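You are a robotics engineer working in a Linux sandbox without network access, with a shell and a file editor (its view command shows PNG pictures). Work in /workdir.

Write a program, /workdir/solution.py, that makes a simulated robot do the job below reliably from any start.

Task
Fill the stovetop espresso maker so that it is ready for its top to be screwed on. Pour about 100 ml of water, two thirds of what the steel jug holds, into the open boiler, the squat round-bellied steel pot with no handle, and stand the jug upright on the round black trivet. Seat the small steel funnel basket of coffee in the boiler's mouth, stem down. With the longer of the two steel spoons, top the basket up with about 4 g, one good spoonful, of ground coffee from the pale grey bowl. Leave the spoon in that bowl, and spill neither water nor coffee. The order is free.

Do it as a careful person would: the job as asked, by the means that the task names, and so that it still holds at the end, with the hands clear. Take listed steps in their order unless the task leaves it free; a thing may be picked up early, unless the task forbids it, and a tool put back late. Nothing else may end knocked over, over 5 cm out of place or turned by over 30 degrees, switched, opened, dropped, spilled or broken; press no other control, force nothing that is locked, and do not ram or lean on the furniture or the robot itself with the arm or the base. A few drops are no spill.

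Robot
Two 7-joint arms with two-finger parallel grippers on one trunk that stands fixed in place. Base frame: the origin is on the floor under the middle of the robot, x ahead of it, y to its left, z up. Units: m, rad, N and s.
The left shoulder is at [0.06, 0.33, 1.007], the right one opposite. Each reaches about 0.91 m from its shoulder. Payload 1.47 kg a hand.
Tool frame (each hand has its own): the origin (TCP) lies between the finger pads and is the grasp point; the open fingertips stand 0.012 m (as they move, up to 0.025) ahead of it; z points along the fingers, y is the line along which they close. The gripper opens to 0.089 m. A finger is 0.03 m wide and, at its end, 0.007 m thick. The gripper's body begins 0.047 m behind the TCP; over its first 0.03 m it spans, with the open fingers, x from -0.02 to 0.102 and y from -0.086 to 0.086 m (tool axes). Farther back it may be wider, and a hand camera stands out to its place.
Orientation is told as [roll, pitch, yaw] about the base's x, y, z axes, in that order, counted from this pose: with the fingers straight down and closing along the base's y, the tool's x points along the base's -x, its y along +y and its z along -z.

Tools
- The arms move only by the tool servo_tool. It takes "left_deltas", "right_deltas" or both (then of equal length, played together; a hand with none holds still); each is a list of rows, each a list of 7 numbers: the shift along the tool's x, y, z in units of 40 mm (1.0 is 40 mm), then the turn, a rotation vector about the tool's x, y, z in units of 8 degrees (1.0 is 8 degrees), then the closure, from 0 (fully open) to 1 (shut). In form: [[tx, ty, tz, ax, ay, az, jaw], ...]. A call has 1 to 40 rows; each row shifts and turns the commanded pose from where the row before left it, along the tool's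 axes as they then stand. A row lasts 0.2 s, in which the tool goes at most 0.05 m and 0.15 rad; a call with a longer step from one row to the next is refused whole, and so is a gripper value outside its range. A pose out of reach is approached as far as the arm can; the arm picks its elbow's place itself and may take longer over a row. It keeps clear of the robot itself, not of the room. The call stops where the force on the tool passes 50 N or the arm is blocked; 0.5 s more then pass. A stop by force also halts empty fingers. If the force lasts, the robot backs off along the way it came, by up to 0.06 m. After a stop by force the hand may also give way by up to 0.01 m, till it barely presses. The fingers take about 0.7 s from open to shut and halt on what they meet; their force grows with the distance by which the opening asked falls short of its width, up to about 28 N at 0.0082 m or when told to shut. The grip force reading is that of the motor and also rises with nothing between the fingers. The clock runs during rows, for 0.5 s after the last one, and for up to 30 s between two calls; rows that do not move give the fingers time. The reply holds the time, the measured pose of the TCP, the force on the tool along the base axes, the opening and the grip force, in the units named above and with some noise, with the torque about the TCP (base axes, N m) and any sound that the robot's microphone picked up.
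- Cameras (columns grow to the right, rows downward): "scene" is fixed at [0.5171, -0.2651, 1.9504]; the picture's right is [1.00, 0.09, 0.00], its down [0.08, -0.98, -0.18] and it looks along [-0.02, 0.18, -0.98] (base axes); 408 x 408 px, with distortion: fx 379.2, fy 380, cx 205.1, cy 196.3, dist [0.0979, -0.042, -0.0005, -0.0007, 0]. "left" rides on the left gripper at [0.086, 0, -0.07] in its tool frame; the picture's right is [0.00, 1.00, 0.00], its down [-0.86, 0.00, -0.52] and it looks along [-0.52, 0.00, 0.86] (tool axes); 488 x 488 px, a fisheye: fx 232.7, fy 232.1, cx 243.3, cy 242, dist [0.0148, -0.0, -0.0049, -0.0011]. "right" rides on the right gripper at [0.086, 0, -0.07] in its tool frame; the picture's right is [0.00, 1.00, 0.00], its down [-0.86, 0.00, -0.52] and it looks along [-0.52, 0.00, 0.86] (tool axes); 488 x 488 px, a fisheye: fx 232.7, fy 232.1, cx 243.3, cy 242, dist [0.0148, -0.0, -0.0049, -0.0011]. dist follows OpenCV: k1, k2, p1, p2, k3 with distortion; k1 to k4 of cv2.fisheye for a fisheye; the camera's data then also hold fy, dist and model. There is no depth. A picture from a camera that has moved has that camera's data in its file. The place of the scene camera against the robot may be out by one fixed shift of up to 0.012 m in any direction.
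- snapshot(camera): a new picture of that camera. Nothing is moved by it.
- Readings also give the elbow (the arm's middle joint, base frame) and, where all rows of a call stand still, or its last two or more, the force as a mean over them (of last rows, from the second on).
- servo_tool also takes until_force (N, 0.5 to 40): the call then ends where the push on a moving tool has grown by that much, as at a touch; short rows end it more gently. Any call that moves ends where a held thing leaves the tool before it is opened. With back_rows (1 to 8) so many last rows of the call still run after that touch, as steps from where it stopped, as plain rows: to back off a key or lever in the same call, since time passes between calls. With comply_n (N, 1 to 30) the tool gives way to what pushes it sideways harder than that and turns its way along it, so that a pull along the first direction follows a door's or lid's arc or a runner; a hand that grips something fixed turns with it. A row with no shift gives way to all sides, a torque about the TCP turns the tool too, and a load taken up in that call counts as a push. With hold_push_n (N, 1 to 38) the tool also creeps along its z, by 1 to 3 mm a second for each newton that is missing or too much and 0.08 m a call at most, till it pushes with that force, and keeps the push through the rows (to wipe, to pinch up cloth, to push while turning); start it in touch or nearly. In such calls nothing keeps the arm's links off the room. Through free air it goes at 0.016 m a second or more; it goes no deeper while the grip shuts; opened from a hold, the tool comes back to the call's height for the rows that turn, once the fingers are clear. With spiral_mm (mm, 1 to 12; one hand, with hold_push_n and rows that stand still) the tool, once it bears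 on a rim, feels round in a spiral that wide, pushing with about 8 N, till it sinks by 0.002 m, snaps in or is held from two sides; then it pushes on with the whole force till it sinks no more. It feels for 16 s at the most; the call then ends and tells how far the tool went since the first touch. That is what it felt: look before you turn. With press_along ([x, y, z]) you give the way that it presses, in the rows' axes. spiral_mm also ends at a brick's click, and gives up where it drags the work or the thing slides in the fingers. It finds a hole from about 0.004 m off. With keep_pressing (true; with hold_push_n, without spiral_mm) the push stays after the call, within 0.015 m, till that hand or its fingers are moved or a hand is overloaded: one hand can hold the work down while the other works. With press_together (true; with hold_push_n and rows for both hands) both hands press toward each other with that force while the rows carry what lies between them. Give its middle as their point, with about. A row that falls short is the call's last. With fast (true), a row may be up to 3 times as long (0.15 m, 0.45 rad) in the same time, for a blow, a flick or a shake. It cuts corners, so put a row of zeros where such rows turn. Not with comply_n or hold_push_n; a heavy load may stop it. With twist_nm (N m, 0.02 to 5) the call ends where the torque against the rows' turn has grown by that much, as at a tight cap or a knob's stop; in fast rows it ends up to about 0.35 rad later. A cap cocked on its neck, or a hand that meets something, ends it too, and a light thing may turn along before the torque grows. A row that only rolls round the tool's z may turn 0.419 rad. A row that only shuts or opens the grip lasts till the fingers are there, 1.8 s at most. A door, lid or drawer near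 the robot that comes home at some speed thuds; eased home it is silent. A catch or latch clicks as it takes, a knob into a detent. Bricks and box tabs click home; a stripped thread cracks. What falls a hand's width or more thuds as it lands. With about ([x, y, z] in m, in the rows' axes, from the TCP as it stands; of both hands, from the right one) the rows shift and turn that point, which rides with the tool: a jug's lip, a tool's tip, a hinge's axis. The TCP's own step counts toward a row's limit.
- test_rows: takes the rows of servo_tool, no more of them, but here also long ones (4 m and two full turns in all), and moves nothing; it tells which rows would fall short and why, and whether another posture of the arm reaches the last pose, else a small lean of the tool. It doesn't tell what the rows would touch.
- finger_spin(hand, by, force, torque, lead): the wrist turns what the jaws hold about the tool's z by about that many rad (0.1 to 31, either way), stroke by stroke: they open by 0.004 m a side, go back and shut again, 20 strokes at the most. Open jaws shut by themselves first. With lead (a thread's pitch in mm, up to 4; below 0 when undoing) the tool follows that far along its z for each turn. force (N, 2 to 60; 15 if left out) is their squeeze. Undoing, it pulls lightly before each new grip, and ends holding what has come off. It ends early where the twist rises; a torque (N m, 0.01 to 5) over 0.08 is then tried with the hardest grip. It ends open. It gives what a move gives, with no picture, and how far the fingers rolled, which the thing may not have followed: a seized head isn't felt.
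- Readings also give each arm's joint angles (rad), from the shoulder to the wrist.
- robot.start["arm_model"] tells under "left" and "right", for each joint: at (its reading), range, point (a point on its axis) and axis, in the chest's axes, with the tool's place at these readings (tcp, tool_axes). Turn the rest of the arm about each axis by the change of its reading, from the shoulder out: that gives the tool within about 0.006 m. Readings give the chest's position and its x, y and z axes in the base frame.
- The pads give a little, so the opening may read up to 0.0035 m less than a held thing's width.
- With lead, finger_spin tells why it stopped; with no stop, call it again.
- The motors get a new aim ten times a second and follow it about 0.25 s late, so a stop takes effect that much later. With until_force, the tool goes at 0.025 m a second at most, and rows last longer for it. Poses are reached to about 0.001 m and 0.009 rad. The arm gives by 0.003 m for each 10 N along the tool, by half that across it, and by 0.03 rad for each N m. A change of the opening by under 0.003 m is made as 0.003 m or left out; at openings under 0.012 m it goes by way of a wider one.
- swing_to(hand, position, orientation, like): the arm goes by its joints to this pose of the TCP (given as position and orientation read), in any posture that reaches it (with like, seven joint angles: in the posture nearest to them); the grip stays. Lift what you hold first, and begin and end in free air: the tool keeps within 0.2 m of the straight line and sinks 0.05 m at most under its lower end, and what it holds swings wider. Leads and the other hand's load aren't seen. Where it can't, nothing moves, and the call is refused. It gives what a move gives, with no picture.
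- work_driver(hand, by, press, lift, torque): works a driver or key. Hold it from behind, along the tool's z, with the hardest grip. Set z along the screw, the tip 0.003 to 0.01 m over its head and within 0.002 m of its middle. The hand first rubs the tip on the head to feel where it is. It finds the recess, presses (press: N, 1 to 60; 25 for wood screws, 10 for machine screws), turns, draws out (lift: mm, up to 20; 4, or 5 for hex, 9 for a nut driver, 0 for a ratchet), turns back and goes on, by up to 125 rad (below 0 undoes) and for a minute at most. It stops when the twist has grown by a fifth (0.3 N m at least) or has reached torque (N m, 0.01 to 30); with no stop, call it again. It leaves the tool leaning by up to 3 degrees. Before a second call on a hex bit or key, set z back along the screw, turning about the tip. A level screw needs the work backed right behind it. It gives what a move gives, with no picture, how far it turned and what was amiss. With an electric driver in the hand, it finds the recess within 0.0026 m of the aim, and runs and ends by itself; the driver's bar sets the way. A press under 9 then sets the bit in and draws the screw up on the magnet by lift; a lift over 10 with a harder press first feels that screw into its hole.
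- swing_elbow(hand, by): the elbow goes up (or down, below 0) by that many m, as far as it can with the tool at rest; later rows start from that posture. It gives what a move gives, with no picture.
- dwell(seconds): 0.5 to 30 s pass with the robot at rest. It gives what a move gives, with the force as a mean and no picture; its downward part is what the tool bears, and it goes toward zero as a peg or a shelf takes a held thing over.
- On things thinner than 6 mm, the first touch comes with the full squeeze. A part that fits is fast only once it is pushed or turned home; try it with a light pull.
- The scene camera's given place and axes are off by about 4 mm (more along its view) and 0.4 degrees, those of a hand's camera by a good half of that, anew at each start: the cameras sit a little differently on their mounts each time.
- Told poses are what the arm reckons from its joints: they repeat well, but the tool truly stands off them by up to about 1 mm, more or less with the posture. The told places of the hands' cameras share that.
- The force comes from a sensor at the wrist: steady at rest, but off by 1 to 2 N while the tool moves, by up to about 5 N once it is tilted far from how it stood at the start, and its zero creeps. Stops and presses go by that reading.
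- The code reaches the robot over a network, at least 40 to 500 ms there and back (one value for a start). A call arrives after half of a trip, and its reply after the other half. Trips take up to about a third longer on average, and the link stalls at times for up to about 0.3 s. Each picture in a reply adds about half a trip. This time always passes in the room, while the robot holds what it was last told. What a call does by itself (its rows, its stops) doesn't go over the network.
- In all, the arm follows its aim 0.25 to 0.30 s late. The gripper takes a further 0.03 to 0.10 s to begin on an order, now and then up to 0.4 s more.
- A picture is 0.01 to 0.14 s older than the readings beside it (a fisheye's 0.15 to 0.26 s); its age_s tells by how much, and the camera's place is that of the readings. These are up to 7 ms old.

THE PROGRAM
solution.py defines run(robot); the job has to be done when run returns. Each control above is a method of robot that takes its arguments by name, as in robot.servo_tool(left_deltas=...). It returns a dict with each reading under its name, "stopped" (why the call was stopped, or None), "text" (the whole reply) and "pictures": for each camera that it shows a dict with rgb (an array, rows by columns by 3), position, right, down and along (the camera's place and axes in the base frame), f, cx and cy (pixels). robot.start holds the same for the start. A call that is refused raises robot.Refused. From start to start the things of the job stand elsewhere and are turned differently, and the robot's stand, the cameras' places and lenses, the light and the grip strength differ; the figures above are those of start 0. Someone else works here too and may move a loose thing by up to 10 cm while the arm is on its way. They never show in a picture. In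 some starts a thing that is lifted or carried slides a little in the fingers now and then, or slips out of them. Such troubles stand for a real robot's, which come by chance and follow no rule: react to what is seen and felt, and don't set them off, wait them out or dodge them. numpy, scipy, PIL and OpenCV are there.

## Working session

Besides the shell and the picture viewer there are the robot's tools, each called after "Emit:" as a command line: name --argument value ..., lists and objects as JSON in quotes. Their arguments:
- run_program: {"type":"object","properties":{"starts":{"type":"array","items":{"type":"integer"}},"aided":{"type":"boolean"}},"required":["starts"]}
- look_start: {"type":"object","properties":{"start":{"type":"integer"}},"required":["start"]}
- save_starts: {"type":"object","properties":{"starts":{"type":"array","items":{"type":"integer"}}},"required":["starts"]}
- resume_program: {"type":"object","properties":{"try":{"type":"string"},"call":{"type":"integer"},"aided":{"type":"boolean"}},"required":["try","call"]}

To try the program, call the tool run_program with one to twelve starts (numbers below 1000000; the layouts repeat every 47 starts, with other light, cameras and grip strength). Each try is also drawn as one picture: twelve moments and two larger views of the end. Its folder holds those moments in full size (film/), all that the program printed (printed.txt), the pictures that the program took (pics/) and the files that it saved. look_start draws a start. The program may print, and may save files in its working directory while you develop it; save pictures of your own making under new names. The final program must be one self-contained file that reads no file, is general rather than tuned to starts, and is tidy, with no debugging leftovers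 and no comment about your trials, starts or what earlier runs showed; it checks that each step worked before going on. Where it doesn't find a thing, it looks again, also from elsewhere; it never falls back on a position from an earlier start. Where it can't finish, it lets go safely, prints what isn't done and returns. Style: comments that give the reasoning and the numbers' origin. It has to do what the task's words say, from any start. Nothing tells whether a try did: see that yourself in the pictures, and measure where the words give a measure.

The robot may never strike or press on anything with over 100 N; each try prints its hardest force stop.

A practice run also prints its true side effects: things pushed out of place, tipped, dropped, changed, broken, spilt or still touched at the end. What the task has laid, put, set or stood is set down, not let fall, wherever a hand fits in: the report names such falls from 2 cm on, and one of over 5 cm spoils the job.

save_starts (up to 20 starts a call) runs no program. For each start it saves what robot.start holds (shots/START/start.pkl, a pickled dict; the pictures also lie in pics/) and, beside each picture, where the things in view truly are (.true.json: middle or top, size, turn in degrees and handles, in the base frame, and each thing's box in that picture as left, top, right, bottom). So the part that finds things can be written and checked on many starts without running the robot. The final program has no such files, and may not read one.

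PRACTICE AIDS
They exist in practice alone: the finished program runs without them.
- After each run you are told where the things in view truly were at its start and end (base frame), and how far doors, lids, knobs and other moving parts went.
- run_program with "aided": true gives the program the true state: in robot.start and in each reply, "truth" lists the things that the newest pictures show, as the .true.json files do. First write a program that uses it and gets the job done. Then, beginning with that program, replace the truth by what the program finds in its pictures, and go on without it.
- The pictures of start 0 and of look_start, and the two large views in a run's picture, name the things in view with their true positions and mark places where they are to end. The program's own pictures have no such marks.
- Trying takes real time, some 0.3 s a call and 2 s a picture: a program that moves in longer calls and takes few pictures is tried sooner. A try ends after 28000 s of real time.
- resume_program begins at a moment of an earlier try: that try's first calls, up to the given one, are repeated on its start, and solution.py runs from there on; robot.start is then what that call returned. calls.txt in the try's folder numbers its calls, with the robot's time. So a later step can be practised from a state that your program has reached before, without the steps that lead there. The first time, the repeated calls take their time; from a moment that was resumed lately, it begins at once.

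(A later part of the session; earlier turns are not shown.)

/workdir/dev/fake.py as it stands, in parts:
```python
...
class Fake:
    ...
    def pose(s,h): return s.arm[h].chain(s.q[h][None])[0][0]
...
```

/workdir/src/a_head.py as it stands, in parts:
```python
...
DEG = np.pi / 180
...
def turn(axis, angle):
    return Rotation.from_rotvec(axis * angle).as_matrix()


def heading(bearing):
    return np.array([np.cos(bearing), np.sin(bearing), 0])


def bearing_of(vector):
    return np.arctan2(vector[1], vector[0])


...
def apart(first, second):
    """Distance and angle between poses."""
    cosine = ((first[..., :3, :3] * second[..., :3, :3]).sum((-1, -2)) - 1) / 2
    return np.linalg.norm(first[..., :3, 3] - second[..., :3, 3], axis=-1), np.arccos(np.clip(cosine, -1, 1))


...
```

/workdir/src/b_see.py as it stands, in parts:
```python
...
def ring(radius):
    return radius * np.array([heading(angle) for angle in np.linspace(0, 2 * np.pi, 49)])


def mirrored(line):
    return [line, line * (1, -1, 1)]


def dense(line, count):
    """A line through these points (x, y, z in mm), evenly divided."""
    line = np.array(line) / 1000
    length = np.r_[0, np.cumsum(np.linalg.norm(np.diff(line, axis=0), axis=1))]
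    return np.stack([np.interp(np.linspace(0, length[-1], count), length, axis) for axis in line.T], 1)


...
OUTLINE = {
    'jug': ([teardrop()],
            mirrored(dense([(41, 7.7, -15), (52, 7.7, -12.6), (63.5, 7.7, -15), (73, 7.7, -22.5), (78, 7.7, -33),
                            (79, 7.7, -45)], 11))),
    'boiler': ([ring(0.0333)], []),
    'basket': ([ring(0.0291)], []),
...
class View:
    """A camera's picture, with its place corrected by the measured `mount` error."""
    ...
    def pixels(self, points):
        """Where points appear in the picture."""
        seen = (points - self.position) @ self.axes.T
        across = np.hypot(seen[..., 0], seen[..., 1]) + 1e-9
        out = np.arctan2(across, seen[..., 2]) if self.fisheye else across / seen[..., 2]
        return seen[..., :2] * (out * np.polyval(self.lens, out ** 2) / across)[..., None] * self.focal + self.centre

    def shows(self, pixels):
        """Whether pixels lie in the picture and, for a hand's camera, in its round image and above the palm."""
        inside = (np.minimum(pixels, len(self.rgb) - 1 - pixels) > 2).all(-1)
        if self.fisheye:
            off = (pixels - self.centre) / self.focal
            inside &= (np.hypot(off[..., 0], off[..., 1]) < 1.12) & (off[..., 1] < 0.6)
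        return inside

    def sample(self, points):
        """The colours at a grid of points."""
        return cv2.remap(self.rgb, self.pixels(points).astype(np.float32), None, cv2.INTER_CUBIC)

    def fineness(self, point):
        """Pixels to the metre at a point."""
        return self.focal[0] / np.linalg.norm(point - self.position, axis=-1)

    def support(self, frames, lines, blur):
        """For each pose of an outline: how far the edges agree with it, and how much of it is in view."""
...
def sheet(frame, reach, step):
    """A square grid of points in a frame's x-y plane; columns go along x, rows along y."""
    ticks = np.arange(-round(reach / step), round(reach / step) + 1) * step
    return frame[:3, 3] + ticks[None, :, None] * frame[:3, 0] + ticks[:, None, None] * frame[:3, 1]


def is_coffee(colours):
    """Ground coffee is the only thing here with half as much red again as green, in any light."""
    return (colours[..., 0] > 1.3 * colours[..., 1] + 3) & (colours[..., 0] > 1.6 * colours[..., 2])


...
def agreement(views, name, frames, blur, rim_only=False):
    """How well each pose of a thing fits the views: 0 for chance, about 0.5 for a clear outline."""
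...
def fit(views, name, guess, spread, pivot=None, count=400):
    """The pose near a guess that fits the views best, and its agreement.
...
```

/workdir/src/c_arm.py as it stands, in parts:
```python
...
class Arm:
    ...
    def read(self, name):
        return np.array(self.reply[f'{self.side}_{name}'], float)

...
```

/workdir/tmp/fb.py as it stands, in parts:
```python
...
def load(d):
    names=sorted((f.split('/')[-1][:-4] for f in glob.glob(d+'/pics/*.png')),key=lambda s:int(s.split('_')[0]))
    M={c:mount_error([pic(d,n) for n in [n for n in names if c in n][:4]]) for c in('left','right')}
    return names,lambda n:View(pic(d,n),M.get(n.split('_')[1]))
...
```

View /workdir/tmp/a.png

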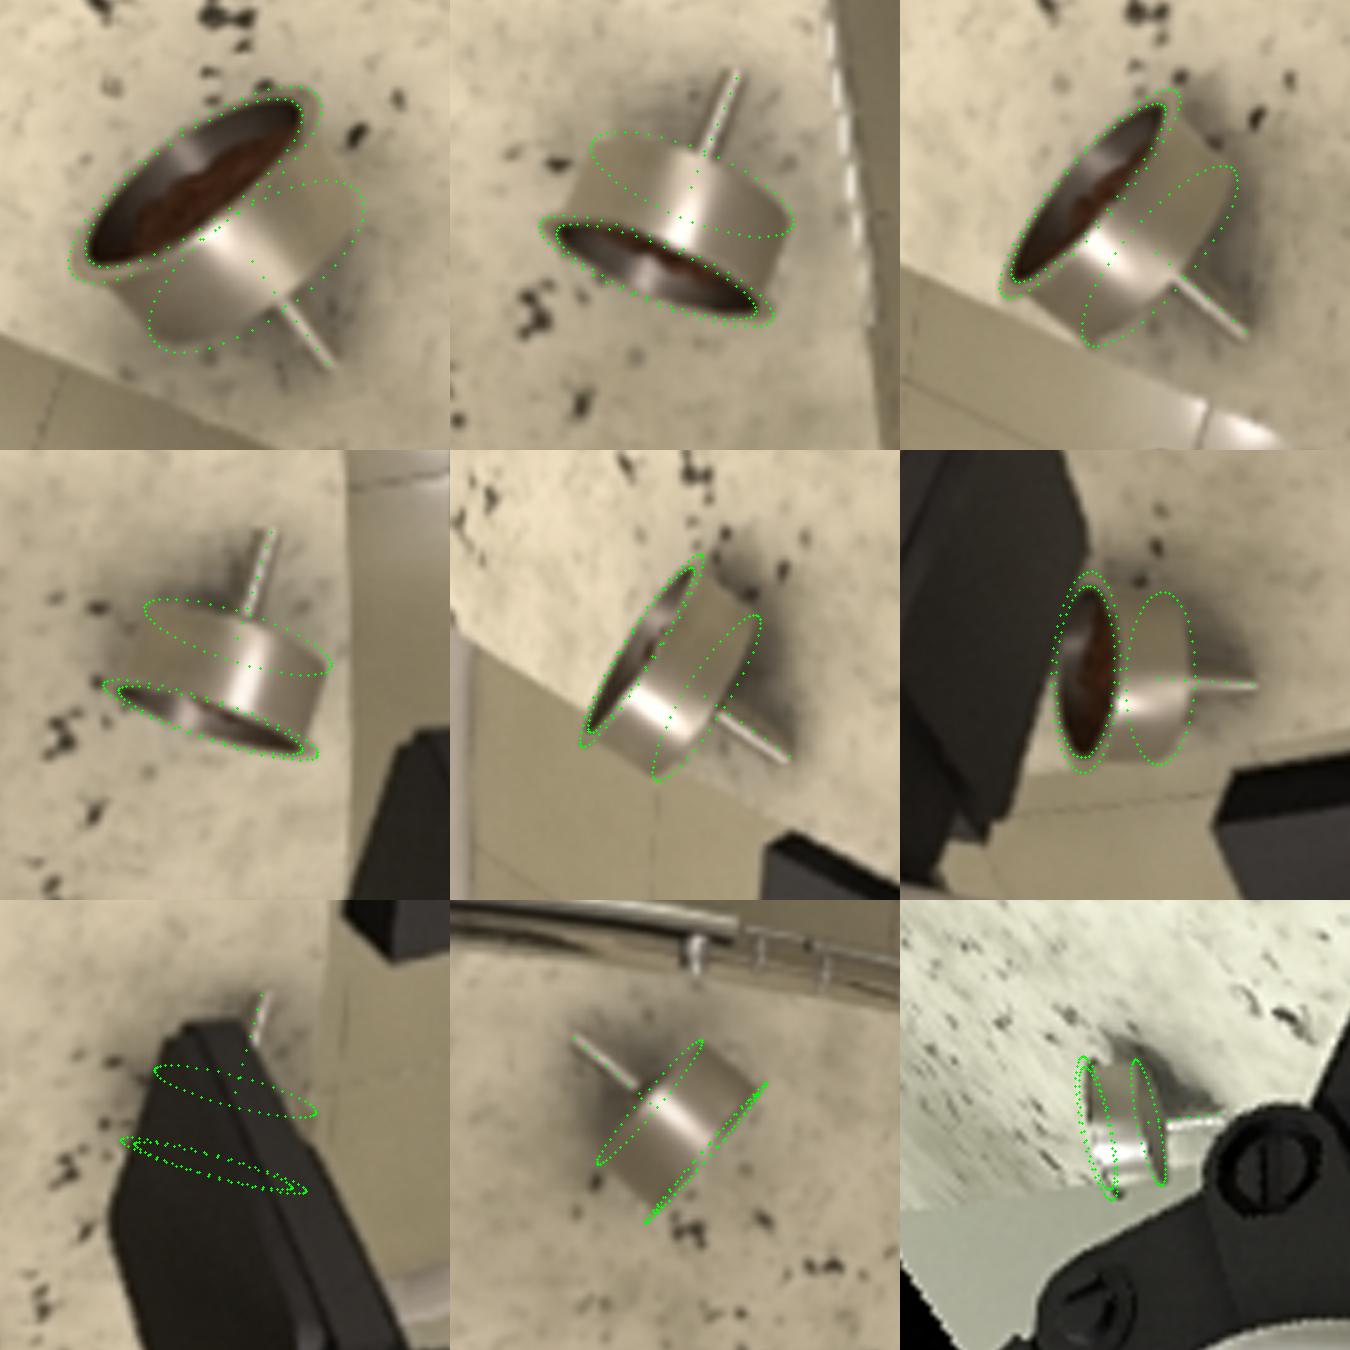

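```bash
cd /workdir; cat > tmp/fb2.py <<'E'
exec(open('tmp/fb.py').read())
TILT=56.5*DEG; H=0.9485
def arc(r,z,a,b,n): return r*np.array([heading(t*DEG) for t in np.linspace(a,b,n)])+z*Z
def outline(kind):
    rim=[ring(.0291)] if kind&1 else [arc(.0291,0,90,270,25)]
    rest=[arc(.0305,-.0275,90,270,21)]+mirrored(dense([(0,3,-36),(0,3,-61)],10))
    if kind&2: rest+=mirrored(dense([(0,30.5,-3),(0,30.5,-26)],7))
    return tuple([l@turn(Y,TILT).T for l in ls] for ls in(rim,rest))
def seeing(views,place): return sorted((v for v in views if v.shows(v.pixels(place))),key=lambda v:-v.fineness(place))[:5]
def comb(views,name,middle,reach,step=0.007,blur=0.003,turn_step=15):
    n=5; tile=np.array([pose(p,turn(Z,b*DEG)) for p in sheet(np.eye(4),n*step,step).reshape(-1,3) for b in range(0,360,turn_step)])
    found=[]
    for c in sheet(pose(middle),reach,(2*n+1)*step).reshape(-1,3):
        if not(0.25<c[0]<0.97 and abs(c[1])<0.56): continue
        vs=seeing(views,c)[:3]
        if vs:
            F=pose(c)@tile; s=agreement(vs,name,F,blur); found.append((s.max(),F[s.argmax()]))
    return sorted(found,key=lambda p:-p[0])
if __name__=='__main__':
    names,V=load('runs/074_start44'); T=np.load('tmp/f44.npy')
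    for kind in(1,3,2):
      OUTLINE['fallen basket']=outline(kind)
      for sl in(slice(3,9),slice(3,15)):
        vs=[V(n) for n in names[sl]]
        t=time.time(); R=comb(vs,'fallen basket',np.array([.6,0,H]),.55); t=time.time()-t
        print(kind,sl,f'{t:.1f}s')
        for s,F in R[:6]:
            f,s2=fit(seeing(vs,F[:3,3]),'fallen basket',F,(.003,.003,0,0,0,6*DEG),count=120)
            print('  ',round(s,2),round(s2,2),f[:2,3],round(bearing_of(f[:,0])/DEG,1),'TRUE' if apart(f,T)[0]<.01 else '')
E
python -W ignore tmp/fb2.py
```

```text
1 slice(3, 9, None) 13.1s
   0.31 0.38 [0.3578 0.3882] 54.2 TRUE
   0.3 0.25 [0.6027 0.2035] -9.1 
   0.3 0.24 [ 0.616  -0.2723] -42.4 
   0.3 0.27 [ 0.8199 -0.0315] -1.4 
   0.29 0.23 [0.7134 0.357 ] 72.8 
   0.28 0.24 [0.7589 0.312 ] 16.0 
1 slice(3, 15, None) 14.4s
   0.33 0.31 [0.3574 0.3886] 54.4 TRUE
   0.33 0.19 [0.3183 0.0391] 178.8 
   0.31 0.27 [ 0.616  -0.2721] -42.0 
   0.3 0.24 [0.8961 0.0015] -16.9 
   0.3 0.28 [ 0.6212 -0.2639] -50.3 
   0.29 0.24 [0.7582 0.3201] 29.4 
3 slice(3, 9, None) 15.7s
   0.29 0.34 [0.3571 0.3886] 55.1 TRUE
   0.24 0.22 [ 0.82   -0.0292] -0.8 
   0.24 0.19 [0.7134 0.3569] 72.7 
   0.24 0.2 [0.6029 0.2034] -9.2 
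   0.23 0.2 [0.7559 0.3223] 27.5 
   0.22 0.15 [0.5708 0.2999] 1.1 
3 slice(3, 15, None) 18.2s
   0.31 0.27 [0.3571 0.3888] 54.8 TRUE
   0.28 0.17 [0.3182 0.0393] 178.7 
   0.25 0.19 [0.8961 0.0013] -16.7 
   0.23 0.2 [0.757  0.3211] 30.0 
   0.23 0.2 [ 0.616  -0.2721] -42.2 
   0.22 0.13 [0.6917 0.2547] -165.4 
2 slice(3, 9, None) 13.1s
   0.25 0.24 [0.9036 0.5196] 104.4 
   0.25 0.18 [ 0.6387 -0.2515] -165.8 
   0.25 0.21 [0.6988 0.3284] -164.0 
   0.24 0.31 [0.357  0.3888] 55.5 TRUE
   0.24 0.22 [0.7454 0.3352] 41.6 
   0.24 0.2 [0.808  0.4276] -164.3 
2 slice(3, 15, None) 14.1s
   0.27 0.15 [0.6721 0.3247] -134.1 
   0.26 0.25 [0.357  0.3889] 55.3 TRUE
   0.24 0.23 [0.6789 0.5298] -72.5 
   0.23 0.21 [0.7586 0.3199] 29.2 
   0.22 0.2 [ 0.6362 -0.2518] -166.5 
   0.21 0.15 [0.7913 0.2239] 177.5 
```

```bash
cd /workdir; cat > tmp/fb3.py <<'E'
__name__='x'
exec(open('tmp/fb2.py').read())
names,V=load('runs/074_start44'); T=np.load('tmp/f44.npy')
F=pose((.3576,.3884,H),turn(Z,54.5*DEG)); B=F@pose((0,0,0),turn(Y,TILT))
parts={'ring':[ring(.0291)],'up':[arc(.0291,0,90,270,25)],'low':[arc(.0291,0,-90,90,25)],'flange':[ring(.034)],'bottom':[arc(.0305,-.0275,90,270,21)],'bot2':[arc(.0305,-.0275,-90,90,21)],'stem':mirrored(dense([(0,3,-36),(0,3,-61)],10)),'stem2':mirrored(dense([(0,2,-36),(0,2,-61)],10)),'side':mirrored(dense([(0,30.5,-3),(0,30.5,-26)],7))}
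print(list(parts))
vs=[(n,V(n)) for n in names[:21]]
for n,v in vs:
    if v.shows(v.pixels(F[:3,3])):
        d=v.position-F[:3,3]; col=v.sample(sheet(B,.018,.002)).astype(float)
        print(n,round(v.fineness(F[:3,3])),round(d@B[:3,2]/np.linalg.norm(d),2),np.array([v.support(B[None],l,.001)[0][0] for l in parts.values()]).round(2),'coffee',is_coffee(col).mean().round(2))
pts=sheet(pose((.6,0,.945)),.55,.0015); tot=0
for n,v in vs[3:15]:
    tot=tot+(is_coffee(v.sample(pts).astype(float))&v.shows(v.pixels(pts)))
cv2.imwrite('tmp/a.png',np.clip(tot*50,0,255).astype(np.uint8)[::-1])
E
python -W ignore tmp/fb3.py
```

```text
['ring', 'up', 'low', 'flange', 'bottom', 'bot2', 'stem', 'stem2', 'side']
000_scene 306 0.33 [-0.04 -0.14  0.06 -0.06 -0.08 -0.15 -0.25 -0.27  0.04] coffee 0.26
000_left 534 0.04 [ 0.34  0.27  0.42  0.27  0.14 -0.15  0.55  0.57  0.53] coffee 0.0
000_right 352 -0.25 [-0.11  0.07 -0.28 -0.03  0.17  0.05  0.58  0.57  0.3 ] coffee 0.0
005_left 658 0.16 [ 0.39  0.33  0.45  0.33  0.1  -0.15  0.5   0.53  0.2 ] coffee 0.0
012_left 728 0.24 [ 0.58  0.54  0.61  0.43  0.25 -0.14  0.5   0.56 -0.05] coffee 0.21
024_right 344 -0.35 [ 0.07  0.16 -0.02  0.07  0.34  0.16  0.54  0.58 -0.14] coffee 0.0
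030_left 555 0.1 [-0.04 -0.03 -0.04 -0.08  0.   -0.06  0.25  0.29  0.03] coffee 0.0
037_left 595 0.15 [ 0.43  0.35  0.51  0.35  0.16 -0.13  0.54  0.61 -0.04] coffee 0.0
046_right 371 0.05 [ 0.4   0.4   0.39  0.35  0.03 -0.01  0.4   0.42  0.17] coffee 0.0
049_right 376 -0.23 [ 0.02  0.09 -0.05 -0.01  0.28  0.24  0.51  0.56 -0.09] coffee 0.0
056_left 736 0.23 [ 0.41  0.33  0.5   0.42  0.3  -0.18  0.4   0.47  0.39] coffee 0.06
059_left 575 0.32 [ 0.46  0.54  0.37  0.3   0.27  0.03  0.46  0.48 -0.02] coffee 0.42
063_left 842 0.33 [0.61 0.6  0.61 0.43 0.1  0.05 0.3  0.39 0.33] coffee 0.43
```

View /workdir/tmp/a.png

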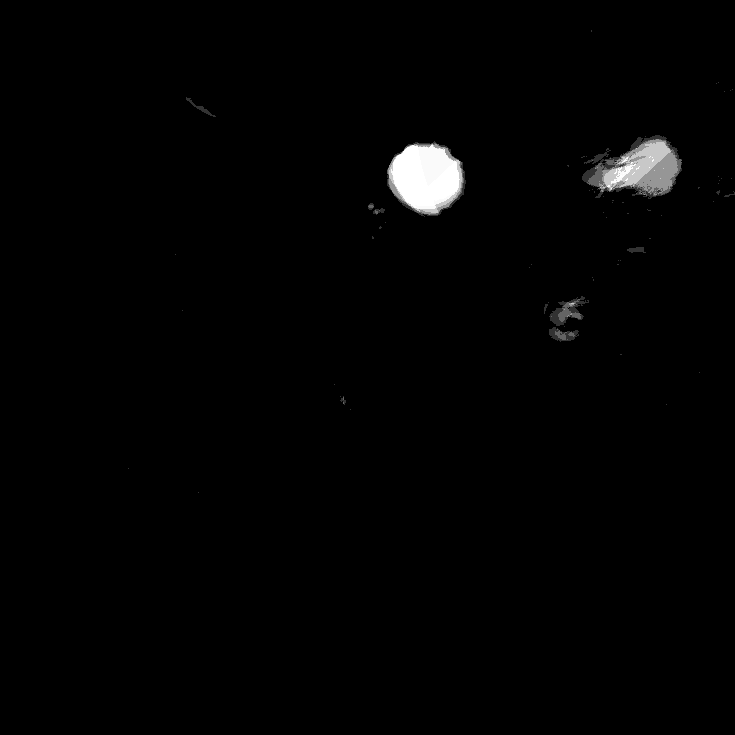

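```bash
cd /workdir; cat > tmp/fb4.py <<'E'
__name__='x'
exec(open('tmp/fb2.py').read())
import pickle
OUTLINE['fallen basket']=tuple([l@turn(Y,TILT).T for l in ls] for ls in([ring(.0291)[::2]],mirrored(dense([(0,2,-36),(0,2,-61)],9))))
_shows=View.shows
def shows(self,px):
    off=(px-self.centre)/self.focal
    return _shows(self,px)&~((np.abs(off[...,0])>0.35)&(off[...,1]>0.17+2*(np.abs(off[...,0])-0.5).clip(0,0.13)))
def report(vs,T=None,top=8):
    t=time.time(); R=comb(vs,'fallen basket',np.array([.6,0,H]),.55); t=time.time()-t; out=[]
    for k,(s,F) in enumerate(R[:top]):
        sv=seeing(vs,F[:3,3]); f,s2=fit(sv,'fallen basket',F,(.003,.003,0,0,0,6*DEG),count=120)
        r=agreement(sv,'fallen basket',f[None],.001,True)[0]
        out.append((round(s2,2),f'#{k} {s:.2f}/{s2:.2f} rim {r:.2f} stem {(40*s2-24*r)/16:.2f} {f[:2,3].round(2)}'+(' TRUE' if T is not None and apart(f,T)[0]<.01 else '')))
    print(f'{t:.0f}s',' | '.join(o for _,o in sorted(out,reverse=True)[:3]),flush=True)
if sys.argv[1]=='0':
    names,V=load('runs/074_start44'); T=np.load('tmp/f44.npy')
    for m in(_shows,shows):
        View.shows=m
        for sl in(slice(3,9),slice(3,15),slice(3,21)): report([V(n) for n in names[sl]],T)
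else:
    View.shows=shows
    for s in(41,42,43,45,46,163,164,165,166,159):
        names,V=load(f'runs/074_start{s}'); report([V(n) for n in names[3:9]])
E
(python -W ignore tmp/fb4.py 0 > tmp/o0 & python -W ignore tmp/fb4.py 1 > tmp/o1; wait); cat tmp/o0 tmp/o1
```

```text
8s #0 0.39/0.47 rim 0.42 stem 0.56 [0.36 0.39] TRUE | #2 0.37/0.35 rim 0.19 stem 0.59 [ 0.71 -0.57] | #6 0.32/0.33 rim 0.07 stem 0.72 [0.68 0.53]
9s #0 0.41/0.40 rim 0.32 stem 0.52 [0.36 0.39] TRUE | #2 0.36/0.29 rim 0.24 stem 0.37 [ 0.32 -0.18] | #5 0.33/0.28 rim 0.24 stem 0.33 [ 0.92 -0.16]
9s #1 0.37/0.52 rim 0.51 stem 0.53 [0.36 0.39] TRUE | #3 0.33/0.27 rim 0.21 stem 0.35 [ 0.92 -0.16] | #4 0.32/0.25 rim 0.26 stem 0.23 [ 0.82 -0.03]
8s #4 0.39/0.47 rim 0.42 stem 0.56 [0.36 0.39] TRUE | #0 0.42/0.47 rim 0.43 stem 0.53 [0.29 0.42] | #1 0.41/0.44 rim 0.48 stem 0.40 [ 0.71 -0.52]
10s #0 0.41/0.47 rim 0.42 stem 0.55 [0.36 0.39] TRUE | #1 0.40/0.39 rim 0.36 stem 0.44 [0.27 0.55] | #5 0.35/0.36 rim 0.53 stem 0.11 [ 0.29 -0.54]
10s #1 0.37/0.52 rim 0.51 stem 0.53 [0.36 0.39] TRUE | #3 0.35/0.31 rim 0.23 stem 0.42 [ 0.7  -0.51] | #5 0.33/0.27 rim 0.21 stem 0.35 [ 0.92 -0.16]
8s #0 0.42/0.44 rim 0.50 stem 0.36 [ 0.71 -0.55] | #7 0.34/0.43 rim 0.48 stem 0.36 [ 0.71 -0.55] | #2 0.40/0.38 rim 0.38 stem 0.40 [0.27 0.54]
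8s #0 0.44/0.46 rim 0.73 stem 0.07 [ 0.94 -0.57] | #5 0.36/0.41 rim 0.31 stem 0.56 [0.89 0.52] | #2 0.38/0.39 rim 0.21 stem 0.65 [ 0.69 -0.53]
9s #0 0.44/0.45 rim 0.41 stem 0.50 [ 0.62 -0.39] | #5 0.36/0.40 rim 0.34 stem 0.50 [ 0.64 -0.4 ] | #1 0.42/0.40 rim 0.42 stem 0.36 [ 0.71 -0.52]
9s #2 0.42/0.47 rim 0.71 stem 0.11 [ 0.94 -0.56] | #1 0.45/0.45 rim 0.44 stem 0.45 [ 0.65 -0.34] | #0 0.50/0.44 rim 0.46 stem 0.41 [ 0.64 -0.34]
10s #0 0.45/0.43 rim 0.45 stem 0.41 [ 0.76 -0.52] | #3 0.39/0.42 rim 0.40 stem 0.46 [ 0.72 -0.36] | #1 0.40/0.42 rim 0.41 stem 0.45 [ 0.72 -0.36]
8s #0 0.47/0.47 rim 0.50 stem 0.43 [ 0.76 -0.56] | #5 0.35/0.37 rim 0.32 stem 0.46 [ 0.3  -0.47] | #4 0.36/0.35 rim 0.29 stem 0.43 [0.29 0.55]
8s #3 0.38/0.40 rim 0.34 stem 0.48 [ 0.67 -0.37] | #0 0.43/0.38 rim 0.39 stem 0.36 [ 0.7  -0.52] | #5 0.37/0.36 rim 0.15 stem 0.69 [ 0.72 -0.56]
8s #0 0.48/0.41 rim 0.46 stem 0.34 [ 0.75 -0.52] | #6 0.36/0.39 rim 0.37 stem 0.40 [ 0.73 -0.34] | #1 0.41/0.39 rim 0.38 stem 0.42 [ 0.73 -0.34]
8s #1 0.40/0.44 rim 0.47 stem 0.38 [ 0.71 -0.52] | #7 0.34/0.37 rim 0.38 stem 0.35 [ 0.71 -0.5 ] | #6 0.35/0.37 rim 0.29 stem 0.48 [ 0.28 -0.45]
8s #0 0.48/0.50 rim 0.52 stem 0.46 [ 0.75 -0.52] | #1 0.41/0.42 rim 0.40 stem 0.44 [ 0.29 -0.47] | #4 0.38/0.36 rim 0.41 stem 0.27 [0.28 0.55]
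```

```bash
cd /workdir; grep -n "upturned\|UPTURNED\|HEADED" src/*.py dev/hook.py dev/fake*.py; cat dev/fake.py; cat dev/fakehook.py
```

```text
src/a_head.py:23:HEADED = ('jug', 'spoon', 'upturned spoon')     # the others are round
src/a_head.py:24:UPTURNED_RIM = 0.913        # of a spoon that has fallen on its face
src/b_see.py:42:OUTLINE['upturned spoon'] = tuple([line * (1, 1, -1) @ turn(Y, 3 * DEG).T for line in lines]
src/b_see.py:182:    for bearing in range(0, 360, 10) if name in HEADED else [0]:
src/b_see.py:225:    spread = (0.002, 0.002, 0, 8 * DEG * ('spoon' in name), 0, 3 * DEG * (name in HEADED))
src/b_see.py:227:    if name in HEADED:
src/d_job.py:93:def upturned(spoon):
src/d_job.py:94:    return spoon[2, 3] < (RIM['spoon'] + UPTURNED_RIM) / 2
src/d_job.py:309:        elif name == 'spoon' and upturned(guess):
src/d_job.py:310:            shape = 'upturned spoon'
src/d_job.py:327:                heights = (RIM[name], UPTURNED_RIM) if name == self.lost == 'spoon' else (guess[2, 3],)
src/d_job.py:749:                down = at_height(spoon, RIM['spoon']) @ shifted(grip, -0.018 * X * upturned(spoon))
src/d_job.py:830:        """Stand an upturned spoon's head on its edge, two thirds of the way over, and let it sink on to its back.
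src/d_job.py:871:            wanted = [(0, self.spoon_grip(0, 62))] if upturned(spoon) else self.scooping_grips()
src/d_job.py:876:            elif upturned(spoon):
dev/hook.py:56:        s = 'err %.1f,%.1f' % tuple((F - T)[:2, 3] * 1000) + (' %.1fd' % (wrap(bearing_of(F[:, 0]) - bearing_of(T[:, 0])) / DEG) if name in HEADED else '')
"""kinematic stand-in for the robot, to test the planning offline"""
import sys,pickle,json,copy,io,contextlib,time,numpy as np
from scipy.spatial.transform import Rotation as Rot
def load(extra=''):
    G={'_LOUD':True}; src=''.join(open(f'/workdir/src/{f}.py').read() for f in('a_head','b_see','c_arm','d_job'))+open('/workdir/dev/hook.py').read()+extra
    exec(compile(src,'prog','exec'),G); return G
def truths(s):
    T={}
    for c in('scene','left','right'):
        for t in json.load(open(f'/workdir/shots/{s}/pics/000_{c}.true.json'))['things']: T.setdefault(t['name'],t)
    return T
class Refused(Exception): pass
class Fake:
    fake=True; Refused=Refused
    def __init__(s,G,n,rng=None):
        s.G=G; s.rng=rng or np.random.default_rng(n); s.start=pickle.load(open(f'/workdir/shots/{n}/start.pkl','rb')); s.T=truths(n); s.t=0
        G['_TRUTH'].clear(); G['_TRUTH'].update(s.T)
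        s.obj={k:G['_true'](k) for k in G['_NAMES']}
        if rng is not None:
            for tries in range(100):
                k=rng.choice(list(s.obj)); P=s.obj[k].copy(); P[:3,3]+=rng.uniform(.04,.1)*G['heading'](rng.uniform(0,7))
                if k in('jug','spoon'): P[:3,:3]=G['turn'](G['Z'],rng.uniform(0,7))
                if P[0,3]>0.3 and all(np.linalg.norm(P[:2,3]+o*P[:2,0]-Q[:2,3]-o2*Q[:2,0])>r+r2+0.03 for j,Q in s.obj.items() if j!=k for o,r,_ in G['BULK'][k] for o2,r2,_ in G['BULK'][j]):
                    s.obj[k]=P; s.moved=k; break
        s.arm={h:G['Arm'](s,h) for h in('left','right')}; s.q={h:s.arm[h].rest.copy() for h in s.arm}; s.gap={h:0.0888 for h in s.arm}; s.held={}; s.water=150; s.scooped=False; s.log=[]; s.cmd={h:s.pose(h) for h in s.arm}
    def pose(s,h): return s.arm[h].chain(s.q[h][None])[0][0]
    def reply(s,stopped=None):
        r=dict(stopped=stopped,time=round(s.t,1),text='')
        for h in s.arm:
            P=s.pose(h); r[h+'_position']=P[:3,3]; r[h+'_orientation']=Rot.from_matrix(P[:3,:3]@np.diag([-1,1,-1])).as_euler('xyz'); r[h+'_joint angles']=s.q[h].copy(); r[h+'_finger_gap']=s.gap[h]
            f=0
            if h in s.held:
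                k,rel=s.held[h]; s.obj[k]=P@rel
                if k=='jug':
                    tilt=np.degrees(np.arccos(np.clip(s.obj[k][2,2],-1,1))); s.water=min(s.water,np.interp(tilt,s.G['TILTS'],s.G['KEPT_ML'])); f=-(2.21+s.water*0.00981)
                if k=='basket': f=-0.55
                if k=='spoon' and s.obj[k][2,3]<0.96 and np.linalg.norm(s.obj[k][:2,3]-s.obj['bowl'][:2,3])<0.04: s.scooped=True
                if abs(P[2,3]+0.0015-getattr(s,'floor',0))<0.0005: f+=3.3
            r[h+'_mean force']=r[h+'_contact_force']=[0,0,f]
        return r
    def servo_tool(s,until_force=None,**kw):
        h='left' if 'left_deltas' in kw else 'right'; A=s.arm[h]; stopped=None; s.rest=False
        rows=kw[h+'_deltas']; assert 1<=len(rows)<=40
        for row in rows:
            assert np.linalg.norm(row[:3])*0.04<=0.05 and np.linalg.norm(row[3:6])*np.radians(8)<=0.15,row
            C=s.cmd[h]@s.G['pose'](np.array(row[:3])*0.04,Rot.from_rotvec(np.array(row[3:6])*np.radians(8)).as_matrix()); s.t+=0.2
            if until_force:
                k,rel=s.held.get(h,[None,None]); low=min((C@(x,0,0.025,1))[2] for x in(-.015,.015))
                if k=='jug': floor=C[2,3]-(C@rel)[2,3]+(1.038 if np.linalg.norm(C[:2,3]-s.obj['trivet'][:2,3])<.08 else 1.02)
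                elif k=='basket': floor=0.9975 if C[2,2]>-0.5 else 0.99
                else: floor=C[2,3]-low+0.912
                if C[2,3]<floor: C[2,3]=floor; stopped='as much as was asked'; s.floor=floor
            s.cmd[h]=C; s.q[h]=np.clip(A.follow(s.q[h][None],C[None],4)[0],A.low,A.high)
            g=0.0888*(1-row[6])
            if h in s.held:
                if g>s.gap[h]:
                    s.reply(); k=s.held.pop(h)[0]; s.gap[h]=g
                    if k=='basket' and np.linalg.norm(s.obj[k][:2,3]-s.obj['boiler'][:2,3])<0.02:
                        t=np.radians(s.rng.uniform(18,27)) if C[2,2]>-0.5 else 0; b=s.rng.uniform(0,7); G=s.G
                        s.obj[k]=G['pose'](np.r_[s.obj['boiler'][:2,3],0.981]+np.sin(t)*(0.034*G['Z']+0.013*G['heading'](b)),G['turn'](G['Z'],b)@G['turn'](G['Y'],t))
            else:
                s.gap[h]=g
                for k,w,off in(('jug',0.08,0),('basket',0.0665 if C[2,2]<-0.5 else 0.0596,0),('spoon',0.007,-0.06)):
                    if g<w and np.linalg.norm((s.obj[k]@(off,0,0,1))[:3]-C[:3,3])<(0.06 if k=='jug' else 0.04): 
                        if k=='spoon': s.obj[k]=min((s.G['skewed'](s.obj[k],a) for a in range(-40,41)),key=lambda P:abs(P[:3,0]@C[:3,1]))
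                        s.held[h]=(k,np.linalg.solve(C,s.obj[k])); s.gap[h]=w; break
            s.reply()
            if stopped: break
        s.t+=0.9
        return s.reply(stopped)
    def swing_to(s,hand,position,orientation,like):
        s.t+=1+abs(np.array(like)-s.q[hand]).max()/0.75; s.q[hand]=np.array(like); s.cmd[hand]=s.pose(hand); return s.reply()
    def test_rows(s,**kw):
        rows=np.array(list(kw.values())[0]); assert len(rows)<=40 and np.linalg.norm(rows[:,:3],axis=1).sum()*0.04<4 and np.linalg.norm(rows[:,3:6],axis=1).sum()*8<720
        return {'every row is in reach':True,'text':''}
    def dwell(s,seconds): s.t+=seconds+0.5; return s.reply()
    def snapshot(s,camera): s.t+=0.5; s.pics=getattr(s,'pics',0)+1; return dict(pictures=s.start['pictures'])
def trial(G,n,rng=None,verbose=False):
    F=Fake(G,n,rng); G['_LOG'].clear(); G['_OUT'].clear()
    def locate(views,name,guess,reach,free,trust):
        P=F.obj[name].copy()
        return G['pose']((*P[:2,3],guess[2,3]),G['turn'](G['Z'],G['bearing_of'](P[:,0])) if name in('jug','spoon') else np.eye(3)),0.5
    def fit(views,name,guess,*a,**k):
        if name=='spoon' and F.held:
            h=next(iter(F.held)); N=G['NECK']; rel=F.held[h][1]@N@G['pose']((0,0,0),G['turn'](G['X'],np.radians(F.rng.choice([-14,-9,-9,0,9,9,14]))))@np.linalg.inv(N)
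            F.held[h]=('spoon',rel); F.reply()
        return (guess if name=='basket' and F.held else F.obj[name].copy()),0.5
    G['locate']=locate; G['fit']=fit; G['mount_error']=lambda p: np.zeros(6); G['_LOUD']=False; G['has_its_colours']=lambda *a: True; G['coffee_share']=lambda *a: 0
    G['Job'].heaped=lambda self: F.scooped and not self.tipped
    for f in G.get('_FAKE',[]): f(F)
    with contextlib.redirect_stdout(io.StringIO()): G['run'](F)
    out='\n'.join(G['_OUT'])
    if verbose: print('\n'.join(l for l in out.split('\n') if not l.startswith(('  find','  inspect'))))
    return F,out
if __name__=='__main__':
    G=load(open('/workdir/dev/fakehook.py').read() if __import__('os').path.exists('/workdir/dev/fakehook.py') else '')
    a=sys.argv[1:]; seed=None
    if a and a[0].startswith('seed'): seed=int(a.pop(0)[4:])
    ids=[int(x) for x in a] or [i for i in range(40) if i!=11]
    for n in ids:
        t=time.time(); F,out=trial(G,n,None if seed is None else np.random.default_rng(seed*100+n),verbose=len(ids)==1)
        bad=sorted({l for l in out.split('\n') if 'Setback' in l and 'raise' not in l or 'Error' in l or 'not done' in l.lower() or 'again' in l})
        costs=[l.split('plan ')[1].split(' q ')[0] for l in out.split('\n') if '   plan ' in l and float(l.split('cost ')[1].split()[0])>2.2]
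        print(n,getattr(F,'moved',''),f'robot {F.t:.0f}s pics {F.pics} cpu {time.time()-t:.0f}s turns {out.count("] turn_jug")} moves {out.count("] move_spoon")}',bad,costs,flush=True)
_tb0 = Arm.choose
_STAT = []
def _tb1(self, purpose, plans):
    r = _tb0(self, purpose, plans)
    _STAT.append((purpose, r.cost, np.abs(r.angles[:, 5]).min(), np.abs(r.angles[:, 1]).min(), np.abs(r.angles[:, 2]).max(), len(r.angles)))
    return r
Arm.choose = _tb1
```

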